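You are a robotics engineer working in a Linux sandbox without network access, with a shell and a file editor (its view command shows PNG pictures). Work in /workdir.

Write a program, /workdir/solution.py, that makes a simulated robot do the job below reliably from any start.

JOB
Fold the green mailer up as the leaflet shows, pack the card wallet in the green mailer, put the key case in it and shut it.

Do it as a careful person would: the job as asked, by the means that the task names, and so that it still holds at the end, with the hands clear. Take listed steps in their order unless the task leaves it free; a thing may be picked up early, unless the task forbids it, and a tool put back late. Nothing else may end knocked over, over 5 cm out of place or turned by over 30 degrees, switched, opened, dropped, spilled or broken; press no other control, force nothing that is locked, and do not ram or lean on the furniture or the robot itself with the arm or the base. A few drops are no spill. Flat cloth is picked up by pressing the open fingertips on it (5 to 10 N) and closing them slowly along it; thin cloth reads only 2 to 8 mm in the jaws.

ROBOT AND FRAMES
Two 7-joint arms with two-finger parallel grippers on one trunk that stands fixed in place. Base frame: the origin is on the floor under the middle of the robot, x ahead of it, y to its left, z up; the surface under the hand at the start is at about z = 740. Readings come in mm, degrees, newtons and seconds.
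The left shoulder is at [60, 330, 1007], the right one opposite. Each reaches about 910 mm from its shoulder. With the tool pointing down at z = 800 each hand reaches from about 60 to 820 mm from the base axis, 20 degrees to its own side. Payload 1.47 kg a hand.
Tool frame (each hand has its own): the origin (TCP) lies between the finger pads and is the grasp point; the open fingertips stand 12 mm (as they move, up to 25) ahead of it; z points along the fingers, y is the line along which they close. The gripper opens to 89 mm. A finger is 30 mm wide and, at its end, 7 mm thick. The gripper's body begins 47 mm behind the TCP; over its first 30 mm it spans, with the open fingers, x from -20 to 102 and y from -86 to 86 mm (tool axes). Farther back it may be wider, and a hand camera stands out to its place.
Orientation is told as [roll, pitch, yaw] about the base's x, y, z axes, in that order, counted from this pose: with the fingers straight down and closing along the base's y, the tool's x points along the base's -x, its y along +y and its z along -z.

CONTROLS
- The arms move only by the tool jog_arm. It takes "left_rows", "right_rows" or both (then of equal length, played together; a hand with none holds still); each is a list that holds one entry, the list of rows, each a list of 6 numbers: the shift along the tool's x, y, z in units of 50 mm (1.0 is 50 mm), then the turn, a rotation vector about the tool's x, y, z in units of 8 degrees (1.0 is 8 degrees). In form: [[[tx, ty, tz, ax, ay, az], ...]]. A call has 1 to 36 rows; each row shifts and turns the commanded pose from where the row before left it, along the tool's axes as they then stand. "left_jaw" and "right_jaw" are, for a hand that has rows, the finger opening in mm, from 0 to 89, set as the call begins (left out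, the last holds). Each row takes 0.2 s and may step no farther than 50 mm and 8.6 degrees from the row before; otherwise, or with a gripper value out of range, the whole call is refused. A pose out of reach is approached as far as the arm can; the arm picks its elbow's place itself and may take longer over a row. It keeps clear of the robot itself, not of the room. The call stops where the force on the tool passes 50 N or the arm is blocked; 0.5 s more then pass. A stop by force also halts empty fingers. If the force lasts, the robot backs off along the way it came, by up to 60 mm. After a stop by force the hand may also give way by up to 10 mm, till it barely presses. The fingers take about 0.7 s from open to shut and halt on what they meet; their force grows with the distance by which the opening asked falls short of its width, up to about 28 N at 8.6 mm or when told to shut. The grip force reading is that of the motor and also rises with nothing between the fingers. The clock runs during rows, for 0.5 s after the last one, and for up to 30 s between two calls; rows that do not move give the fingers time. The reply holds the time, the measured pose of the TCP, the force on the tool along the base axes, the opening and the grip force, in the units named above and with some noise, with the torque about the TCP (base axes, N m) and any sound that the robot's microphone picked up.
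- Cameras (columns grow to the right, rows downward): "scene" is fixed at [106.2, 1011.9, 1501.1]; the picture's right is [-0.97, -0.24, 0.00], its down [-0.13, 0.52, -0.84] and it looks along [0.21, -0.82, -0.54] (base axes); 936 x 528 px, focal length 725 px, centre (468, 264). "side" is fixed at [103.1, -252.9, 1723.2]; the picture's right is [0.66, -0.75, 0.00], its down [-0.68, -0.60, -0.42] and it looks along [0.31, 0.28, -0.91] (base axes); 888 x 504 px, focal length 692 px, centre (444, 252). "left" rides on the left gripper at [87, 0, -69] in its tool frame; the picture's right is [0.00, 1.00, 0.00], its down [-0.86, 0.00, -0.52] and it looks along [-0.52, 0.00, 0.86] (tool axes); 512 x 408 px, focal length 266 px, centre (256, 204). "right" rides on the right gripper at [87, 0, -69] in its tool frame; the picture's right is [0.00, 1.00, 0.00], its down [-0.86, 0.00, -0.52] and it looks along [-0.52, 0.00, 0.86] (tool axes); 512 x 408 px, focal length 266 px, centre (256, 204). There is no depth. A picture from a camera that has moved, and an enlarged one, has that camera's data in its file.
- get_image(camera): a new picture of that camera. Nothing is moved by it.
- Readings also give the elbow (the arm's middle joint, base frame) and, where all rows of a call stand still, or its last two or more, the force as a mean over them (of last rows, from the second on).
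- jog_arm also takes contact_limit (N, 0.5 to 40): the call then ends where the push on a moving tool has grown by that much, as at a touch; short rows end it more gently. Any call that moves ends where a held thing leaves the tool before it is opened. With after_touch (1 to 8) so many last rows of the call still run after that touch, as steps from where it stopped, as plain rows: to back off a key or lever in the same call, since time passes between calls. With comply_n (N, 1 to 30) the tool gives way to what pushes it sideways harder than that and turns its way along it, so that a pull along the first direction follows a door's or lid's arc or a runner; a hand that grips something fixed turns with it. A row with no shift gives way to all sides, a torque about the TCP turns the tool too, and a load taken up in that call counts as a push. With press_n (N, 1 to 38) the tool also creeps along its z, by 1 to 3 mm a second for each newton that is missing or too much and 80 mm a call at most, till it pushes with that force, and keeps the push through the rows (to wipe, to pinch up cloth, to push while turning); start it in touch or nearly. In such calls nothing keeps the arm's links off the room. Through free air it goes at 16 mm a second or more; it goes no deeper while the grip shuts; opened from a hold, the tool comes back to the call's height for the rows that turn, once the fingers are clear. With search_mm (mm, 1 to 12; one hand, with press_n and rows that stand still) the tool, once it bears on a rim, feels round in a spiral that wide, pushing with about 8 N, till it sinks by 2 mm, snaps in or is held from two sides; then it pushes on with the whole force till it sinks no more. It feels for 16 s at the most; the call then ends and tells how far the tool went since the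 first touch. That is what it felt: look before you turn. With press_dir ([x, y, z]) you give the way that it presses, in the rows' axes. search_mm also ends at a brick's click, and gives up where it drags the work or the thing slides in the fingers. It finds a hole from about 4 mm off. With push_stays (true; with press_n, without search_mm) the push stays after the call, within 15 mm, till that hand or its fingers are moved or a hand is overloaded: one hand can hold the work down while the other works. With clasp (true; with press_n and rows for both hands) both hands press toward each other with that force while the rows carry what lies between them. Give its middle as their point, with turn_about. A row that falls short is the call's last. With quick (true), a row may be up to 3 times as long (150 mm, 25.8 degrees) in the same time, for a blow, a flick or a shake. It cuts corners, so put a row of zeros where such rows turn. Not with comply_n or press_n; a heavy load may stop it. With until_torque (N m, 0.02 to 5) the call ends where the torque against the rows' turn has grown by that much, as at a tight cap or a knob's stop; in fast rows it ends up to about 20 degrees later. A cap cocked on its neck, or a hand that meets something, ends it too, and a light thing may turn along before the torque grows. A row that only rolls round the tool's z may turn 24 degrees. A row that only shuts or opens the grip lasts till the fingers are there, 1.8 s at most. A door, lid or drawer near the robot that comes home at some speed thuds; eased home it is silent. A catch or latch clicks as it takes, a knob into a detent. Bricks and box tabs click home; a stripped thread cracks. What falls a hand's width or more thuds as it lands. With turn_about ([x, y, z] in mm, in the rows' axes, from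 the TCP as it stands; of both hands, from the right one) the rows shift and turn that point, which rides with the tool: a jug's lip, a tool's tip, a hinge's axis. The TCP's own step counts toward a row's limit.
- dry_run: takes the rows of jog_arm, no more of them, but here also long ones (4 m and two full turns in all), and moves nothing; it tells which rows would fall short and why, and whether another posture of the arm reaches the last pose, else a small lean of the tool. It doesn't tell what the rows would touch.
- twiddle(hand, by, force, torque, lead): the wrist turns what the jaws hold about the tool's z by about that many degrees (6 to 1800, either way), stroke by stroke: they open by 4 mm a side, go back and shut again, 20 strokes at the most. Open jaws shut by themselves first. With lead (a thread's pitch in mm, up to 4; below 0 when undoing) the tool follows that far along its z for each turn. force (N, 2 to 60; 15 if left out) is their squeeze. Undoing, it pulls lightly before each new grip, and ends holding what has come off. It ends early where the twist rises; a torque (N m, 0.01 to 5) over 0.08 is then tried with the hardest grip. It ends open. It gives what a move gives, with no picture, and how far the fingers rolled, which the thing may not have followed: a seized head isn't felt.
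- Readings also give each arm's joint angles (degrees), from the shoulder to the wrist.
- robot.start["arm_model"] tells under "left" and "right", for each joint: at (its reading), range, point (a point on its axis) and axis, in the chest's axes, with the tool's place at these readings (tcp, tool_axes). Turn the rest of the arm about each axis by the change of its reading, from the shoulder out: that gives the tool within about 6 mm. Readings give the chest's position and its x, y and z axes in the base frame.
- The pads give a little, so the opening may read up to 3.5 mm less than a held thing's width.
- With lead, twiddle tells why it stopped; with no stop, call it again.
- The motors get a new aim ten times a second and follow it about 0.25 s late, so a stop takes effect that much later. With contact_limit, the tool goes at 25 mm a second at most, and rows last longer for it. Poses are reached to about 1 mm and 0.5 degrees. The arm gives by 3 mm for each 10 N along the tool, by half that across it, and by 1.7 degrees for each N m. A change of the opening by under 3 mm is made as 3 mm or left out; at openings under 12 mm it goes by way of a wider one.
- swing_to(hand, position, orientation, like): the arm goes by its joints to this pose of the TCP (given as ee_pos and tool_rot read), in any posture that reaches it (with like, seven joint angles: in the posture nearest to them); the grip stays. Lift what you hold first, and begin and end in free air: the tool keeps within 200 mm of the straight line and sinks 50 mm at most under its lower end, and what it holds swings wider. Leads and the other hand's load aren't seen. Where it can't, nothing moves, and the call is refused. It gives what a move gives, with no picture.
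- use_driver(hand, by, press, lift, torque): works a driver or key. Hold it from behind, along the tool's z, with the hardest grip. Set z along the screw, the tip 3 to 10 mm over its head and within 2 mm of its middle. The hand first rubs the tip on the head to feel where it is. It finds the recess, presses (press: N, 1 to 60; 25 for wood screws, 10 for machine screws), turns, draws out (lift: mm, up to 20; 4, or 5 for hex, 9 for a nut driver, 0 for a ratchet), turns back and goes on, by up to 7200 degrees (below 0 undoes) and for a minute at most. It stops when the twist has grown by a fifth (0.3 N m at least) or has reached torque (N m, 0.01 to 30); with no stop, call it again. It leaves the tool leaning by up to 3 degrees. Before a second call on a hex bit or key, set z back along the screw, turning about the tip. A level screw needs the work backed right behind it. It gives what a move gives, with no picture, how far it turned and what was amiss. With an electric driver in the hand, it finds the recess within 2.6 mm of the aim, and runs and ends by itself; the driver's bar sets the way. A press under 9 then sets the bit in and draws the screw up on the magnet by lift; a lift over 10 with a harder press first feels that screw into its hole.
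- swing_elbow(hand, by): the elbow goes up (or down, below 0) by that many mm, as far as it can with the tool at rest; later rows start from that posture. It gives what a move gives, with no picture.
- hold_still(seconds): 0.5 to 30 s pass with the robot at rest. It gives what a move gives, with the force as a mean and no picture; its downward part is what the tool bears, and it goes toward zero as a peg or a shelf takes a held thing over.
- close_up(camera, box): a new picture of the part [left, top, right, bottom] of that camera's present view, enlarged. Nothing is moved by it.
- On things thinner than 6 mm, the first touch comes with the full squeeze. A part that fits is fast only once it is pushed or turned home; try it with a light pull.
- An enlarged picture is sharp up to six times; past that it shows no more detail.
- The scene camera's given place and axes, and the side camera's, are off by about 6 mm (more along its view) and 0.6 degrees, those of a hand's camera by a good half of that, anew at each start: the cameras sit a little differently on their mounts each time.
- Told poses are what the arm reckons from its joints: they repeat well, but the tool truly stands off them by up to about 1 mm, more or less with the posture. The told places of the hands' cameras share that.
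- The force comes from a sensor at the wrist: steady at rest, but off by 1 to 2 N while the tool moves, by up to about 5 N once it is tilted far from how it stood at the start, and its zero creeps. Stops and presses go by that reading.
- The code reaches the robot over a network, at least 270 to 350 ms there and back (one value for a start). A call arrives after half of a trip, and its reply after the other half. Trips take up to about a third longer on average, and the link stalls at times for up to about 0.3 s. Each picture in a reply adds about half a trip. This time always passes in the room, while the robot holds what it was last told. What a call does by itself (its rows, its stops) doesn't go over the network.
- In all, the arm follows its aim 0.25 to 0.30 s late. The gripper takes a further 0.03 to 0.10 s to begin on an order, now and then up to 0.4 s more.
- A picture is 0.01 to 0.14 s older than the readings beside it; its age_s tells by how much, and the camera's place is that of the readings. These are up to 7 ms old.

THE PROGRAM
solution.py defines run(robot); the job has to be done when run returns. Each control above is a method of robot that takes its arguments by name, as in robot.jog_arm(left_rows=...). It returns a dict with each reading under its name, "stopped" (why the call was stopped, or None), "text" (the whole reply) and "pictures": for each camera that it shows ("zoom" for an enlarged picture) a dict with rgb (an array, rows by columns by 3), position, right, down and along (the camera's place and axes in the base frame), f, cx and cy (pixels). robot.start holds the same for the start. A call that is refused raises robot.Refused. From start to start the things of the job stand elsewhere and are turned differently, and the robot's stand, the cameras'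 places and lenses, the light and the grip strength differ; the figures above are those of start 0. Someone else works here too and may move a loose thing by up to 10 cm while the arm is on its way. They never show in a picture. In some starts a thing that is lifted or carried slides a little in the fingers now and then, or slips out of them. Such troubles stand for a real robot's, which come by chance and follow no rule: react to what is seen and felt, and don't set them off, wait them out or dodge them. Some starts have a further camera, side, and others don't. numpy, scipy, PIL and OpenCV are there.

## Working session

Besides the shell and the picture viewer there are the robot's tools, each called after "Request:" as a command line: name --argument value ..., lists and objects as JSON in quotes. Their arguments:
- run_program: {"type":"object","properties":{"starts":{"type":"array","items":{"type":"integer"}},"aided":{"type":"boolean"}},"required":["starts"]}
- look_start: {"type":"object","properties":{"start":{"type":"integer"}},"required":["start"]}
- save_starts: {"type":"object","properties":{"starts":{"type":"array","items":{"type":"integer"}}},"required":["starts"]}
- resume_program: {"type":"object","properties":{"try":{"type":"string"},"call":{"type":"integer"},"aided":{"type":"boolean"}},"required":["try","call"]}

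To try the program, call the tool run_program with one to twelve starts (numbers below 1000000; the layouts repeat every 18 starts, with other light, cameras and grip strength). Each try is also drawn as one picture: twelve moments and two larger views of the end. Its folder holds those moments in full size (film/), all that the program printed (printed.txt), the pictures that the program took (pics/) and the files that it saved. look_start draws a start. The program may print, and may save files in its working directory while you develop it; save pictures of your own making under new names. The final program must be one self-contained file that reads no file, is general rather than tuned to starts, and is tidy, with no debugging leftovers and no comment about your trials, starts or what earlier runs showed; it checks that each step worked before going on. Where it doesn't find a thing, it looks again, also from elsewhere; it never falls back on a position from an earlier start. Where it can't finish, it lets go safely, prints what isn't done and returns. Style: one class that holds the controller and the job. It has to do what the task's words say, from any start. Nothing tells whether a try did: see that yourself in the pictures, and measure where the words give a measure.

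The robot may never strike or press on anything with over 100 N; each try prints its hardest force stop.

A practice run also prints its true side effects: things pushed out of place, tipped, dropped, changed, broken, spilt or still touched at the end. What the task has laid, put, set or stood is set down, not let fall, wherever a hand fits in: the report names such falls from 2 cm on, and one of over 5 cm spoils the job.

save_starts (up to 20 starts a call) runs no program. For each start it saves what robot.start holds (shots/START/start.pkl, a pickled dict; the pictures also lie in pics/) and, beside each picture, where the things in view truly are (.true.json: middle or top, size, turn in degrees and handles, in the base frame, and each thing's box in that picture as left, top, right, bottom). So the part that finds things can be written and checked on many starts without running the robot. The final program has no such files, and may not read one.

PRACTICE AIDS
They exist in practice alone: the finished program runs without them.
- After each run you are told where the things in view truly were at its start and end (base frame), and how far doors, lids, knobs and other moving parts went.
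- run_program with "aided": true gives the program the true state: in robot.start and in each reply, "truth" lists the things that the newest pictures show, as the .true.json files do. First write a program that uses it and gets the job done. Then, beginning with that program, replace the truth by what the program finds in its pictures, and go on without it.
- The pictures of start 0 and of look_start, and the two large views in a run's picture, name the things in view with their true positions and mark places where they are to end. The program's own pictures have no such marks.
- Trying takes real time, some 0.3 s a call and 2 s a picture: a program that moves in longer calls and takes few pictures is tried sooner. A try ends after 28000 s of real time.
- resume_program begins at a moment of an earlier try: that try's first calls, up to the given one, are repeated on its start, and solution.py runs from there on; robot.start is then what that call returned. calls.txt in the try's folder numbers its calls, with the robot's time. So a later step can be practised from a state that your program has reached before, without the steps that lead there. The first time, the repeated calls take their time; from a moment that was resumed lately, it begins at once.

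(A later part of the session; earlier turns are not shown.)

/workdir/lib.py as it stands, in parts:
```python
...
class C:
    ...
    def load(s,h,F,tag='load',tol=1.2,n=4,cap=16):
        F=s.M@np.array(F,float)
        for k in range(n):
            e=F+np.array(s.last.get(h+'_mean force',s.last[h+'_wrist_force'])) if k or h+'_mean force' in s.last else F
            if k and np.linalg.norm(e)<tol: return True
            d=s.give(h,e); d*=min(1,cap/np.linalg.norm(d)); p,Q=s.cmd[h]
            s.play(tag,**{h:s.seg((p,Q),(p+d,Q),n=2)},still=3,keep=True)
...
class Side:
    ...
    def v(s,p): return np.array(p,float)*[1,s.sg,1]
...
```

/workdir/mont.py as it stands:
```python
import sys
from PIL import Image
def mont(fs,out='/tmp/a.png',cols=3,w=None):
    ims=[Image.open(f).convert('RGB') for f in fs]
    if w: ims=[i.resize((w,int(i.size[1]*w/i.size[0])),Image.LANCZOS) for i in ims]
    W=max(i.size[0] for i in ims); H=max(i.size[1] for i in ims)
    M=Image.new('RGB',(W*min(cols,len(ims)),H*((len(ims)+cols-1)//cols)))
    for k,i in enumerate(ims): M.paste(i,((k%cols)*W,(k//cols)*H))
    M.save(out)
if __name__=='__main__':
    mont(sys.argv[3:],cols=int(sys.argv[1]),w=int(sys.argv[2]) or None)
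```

View /tmp/a.png

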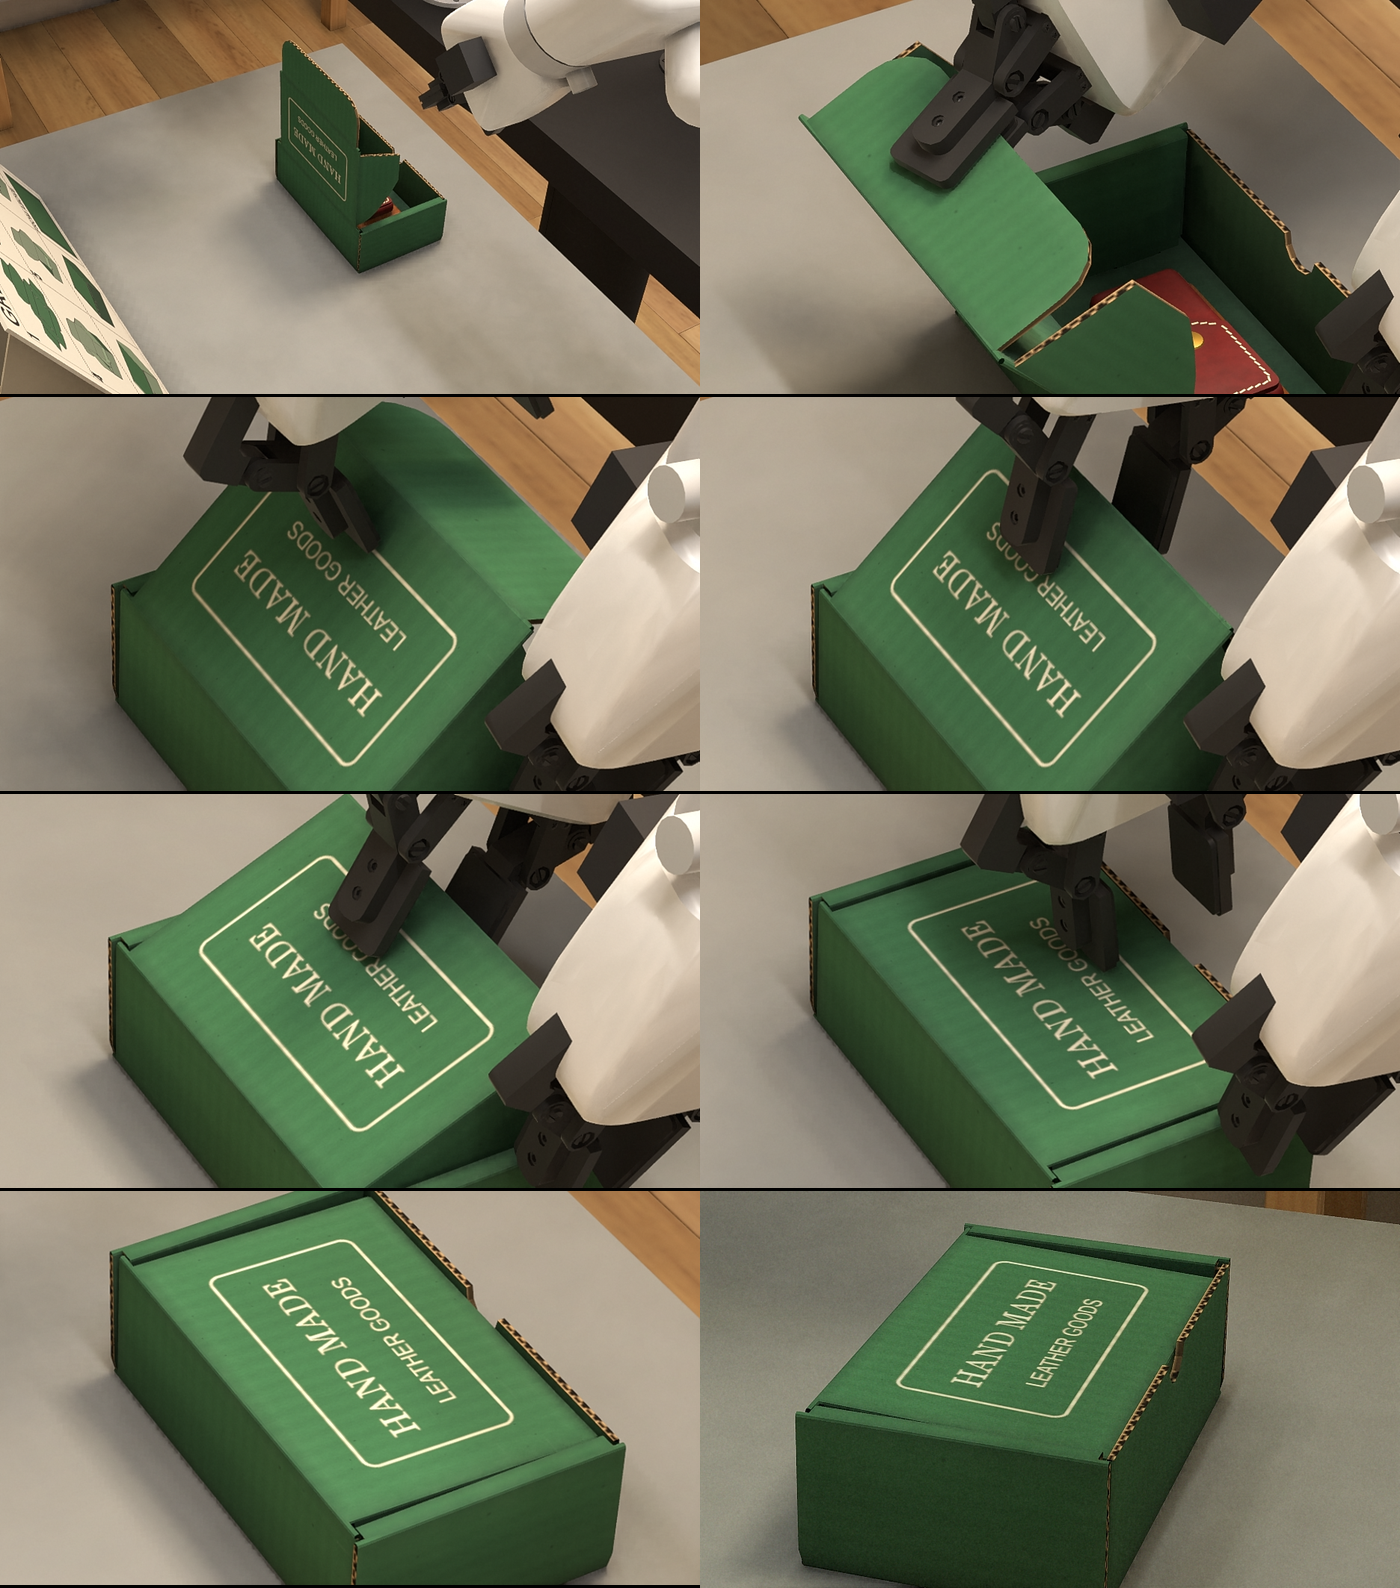

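```bash
cd /workdir && grep -E "^(4|5|6|7|8) " runs/046_start13/log.txt | cut -c1-220; grep -E "^(4|5|6|7|8) " runs/045_start13/log.txt | cut -c1-220;  python3 - <<'E'
import json,numpy as np,pickle
d=json.load(open('layouts.json'))
for k in sorted(d,key=int):
    L=d[k]; m=L['green mailer']; th=m['yaw']+90; c=np.array(m['centre'][:2]); a=np.radians(th); M=np.array([[np.cos(a),-np.sin(a)],[np.sin(a),np.cos(a)]])
    s=f"{k:>2} {c} th{th:4.0f} z{m['foot_top_z'][0]:.0f} "
    for n,t in L.items():
        if n.startswith('green mailer'): continue
        p=(np.array(t['centre'][:2])-c)@M
        if n in('card wallet','key case'): s+=f"{n[0]}({p[0]:.0f},{p[1]:.0f},{(t['yaw']-th)%180:.0f}) "
    o=[(np.round((np.array(t['centre'][:2])-c)@M).astype(int).tolist(),n[:6],int(t['size'][2])) for n,t in L.items() if not n.startswith('green mailer') and n not in('card wallet','key case') and 'size' in t]
    print(s,sorted(o,key=lambda o:abs(o[0][1]))[:2])
st=pickle.load(open('shots/3/start.pkl','rb')); print(st.keys()); print(st['chest position'],st['chest axes']); print({k:(v.shape if k=='rgb' else v) for k,v in st['pictures']['left'].items()})
E
cat runs/046_start13/pics/340_zoom.json; ls shots
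```

```text
4 over t=726 | l [-32.2 107.8 236. ] F[-0.9  0.5 -0.6] w30 || lw89 T1 lt92 L-1 rw87 lo90 li88 lbe90 F90 B90 rt89 rbe90
5 down t=728 | l [-30.5 108.2  93.5] F[-0.4  0.1 -0.7] w30 || lt92 lo90 lw89 li88 lbe90 F90 L-1 B90 T1 rw87 rt89 ri91
6 touch t=730 | l [-31.  107.8  85. ] F[-1.   0.   0.4] w30 || lt92 lo90 li88 lw89 lbe90 F90 L-1 B90 T1 rt89 rw87 ri91
7 press t=732 | l [-29.6 106.2  78.1] F[-6.3  1.1 15. ] w32 || lt92 lo90 li88 lw89 lbe90 F90 L-1 B90 T1 rt89 ri91 rfe90 box[ 6.  -1.1 -0.5]-1
8 over t=734 | r [ 55.8 -21.3 278.5] F[-0.4 -0.4  0.3] w60 || lt92 lo90 li88 lw89 lbe90 T1 F90 L-1 B90 rw87 rt89 ri91 box[ 6.  -1.1 -0.5]-1
4 over t=594 | r [ -24.7 -106.8  232.4] F[-0.3 -0.2  0.6] w30 || T1 rt89 lw1 L-37 ro90 ri91 rfe90 F89 B89 lt92 li88
5 down t=596 | r [ -24.4 -106.8   89.8] F[-0.2 -0.5  0.6] w30 || rt89 rfe90 ro90 ri91 F89 B89 L-37 T1 lt92 li88 lw1
6 touch t=597 | r [ -24.4 -106.7   82. ] F[-1.  -0.8  3.2] w30 || rt89 rfe90 ro90 ri91 F89 B89 L-37 T1 lt92 li88 lw1
7 press t=600 | r [ -23.6 -105.7   81.5] F[-6.  -2.6 18.2] w31 || rt89 rfe90 ro90 ri91 F89 B89 L-37 T1 lt92 li88 lfe90
8 over t=602 | l [135.9   8.8 236.5] F[-0.9  0.  -0.7] w70 || rt89 rfe90 ro90 ri91 T1 F89 B89 L-37 lw1 lt92 li88
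 0 [333. -56.] th  30 z740 c(213,215,89) k(75,-342,31)  [([339, 233], 'thread', 49), ([262, 289], 'leathe', 23)]
 1 [362. -48.] th -27 z740 c(128,237,95) k(191,-244,114)  [([-177, 276], 'pin kn', 18), ([-129, 370], 'leathe', 23)]
 2 [367.  10.] th -33 z740 c(-221,199,9) k(96,-257,137)  []
 3 [373. -58.] th  22 z740 c(206,211,61) k(154,-247,24)  []
 4 [361.  86.] th -31 z740 c(-165,201,32) k(308,-150,85)  []
 5 [435. 107.] th  21 z740 c(166,200,62) k(-45,-258,94)  [([274, 225], 'thread', 49), ([189, 268], 'leathe', 23)]
 6 [318.  -7.] th   4 z740 c(237,241,58) k(143,-219,100)  [([416, -94], 'mailer', 265)]
 7 [451.  -2.] th  22 z740 c(190,185,166) k(69,-287,26)  [([151, 295], 'pin kn', 18)]
 8 [338.  -3.] th -12 z740 c(196,287,149) k(56,-261,162)  []
 9 [379. -17.] th   8 z740 c(85,250,120) k(-0,-304,2)  [([236, 378], 'thread', 49), ([142, 391], 'leathe', 23)]
10 [362.  -4.] th  21 z740 c(128,301,69) k(-26,-248,66)  [([288, 338], 'thread', 49), ([203, 382], 'leathe', 23)]
11 [359.  15.] th   3 z740 c(-37,269,125) k(27,-275,179)  []
12 [315. -13.] th -19 z740 c(58,283,106) k(81,-232,118)  []
13 [447.  29.] th   0 z740 c(207,256,105) k(135,-227,173)  [([163, 461], 'thread', 49), ([68, 461], 'leathe', 23)]
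14 [418. -25.] th -13 z740 c(108,231,17) k(278,-183,99)  [([-68, 347], 'pin kn', 18), ([111, 374], 'thread', 49)]
15 [319. -57.] th  18 z740 c(206,222,178) k(-71,-260,6)  [([297, 295], 'thread', 49), ([209, 334], 'leathe', 23)]
16 [433.  20.] th -15 z740 c(70,313,32) k(84,-238,100)  []
17 [478.   4.] th  37 z740 c(250,145,163) k(-97,-240,171)  []
dict_keys(['stopped', 'text', 't', 'left_ee_pos', 'left_tool_rot', 'left_wrist_force', 'left_ft_torque', 'left_width', 'left_grip_force', 'left_joint angles', 'left_elbow', 'right_ee_pos', 'right_tool_rot', 'right_wrist_force', 'right_ft_torque', 'right_width', 'right_grip_force', 'right_joint angles', 'right_elbow', 'chest position', 'chest axes', 'pictures', 'arm_model'])
[-0.1, 0.1, 1007.0] [[1.0, 0.0004, 0.0], [-0.0004, 1.0, 0.0], [0.0, 0.0, 1.0]]
{'position': array([ 359.6,  122.1, 1125.3]), 'right': array([1.e-03, 1.e+00, 5.e-04]), 'down': array([ 0.8564, -0.001 ,  0.5162]), 'along': array([ 0.5162,  0.    , -0.8564]), 'f': 266.1, 'cx': 256.0, 'cy': 204.0, 'age_s': 0.045, 'rgb': (408, 512, 3)}
{"position": [229.6, 776.0, 1164.6], "right": [-0.9482, -0.3177, 0.0], "down": [-0.1152, 0.3436, -0.932], "along": [0.2961, -0.8837, -0.3624], "f": 2970.1, "cx": 317.4, "cy": -5.4, "age_s": 0.042}0
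1
10
11
12
13
14
15
16
17
2
3
4
5
6
7
8
9
```

```bash
cd /workdir && ls shots/3 shots/3/pics; python3 mont.py 6 300 $(for i in $(seq 0 17); do ls shots/$i/pics/*_left.png; done) $(for i in 0 1 2 5 7 17; do ls shots/$i/pics/*_right.png; done)
```

```text
shots/3:
pics
start.pkl

shots/3/pics:
000_left.json
000_left.png
000_left.true.json
000_right.json
000_right.png
000_right.true.json
000_scene.json
000_scene.png
000_scene.true.json
000_side.json
000_side.png
000_side.true.json
```

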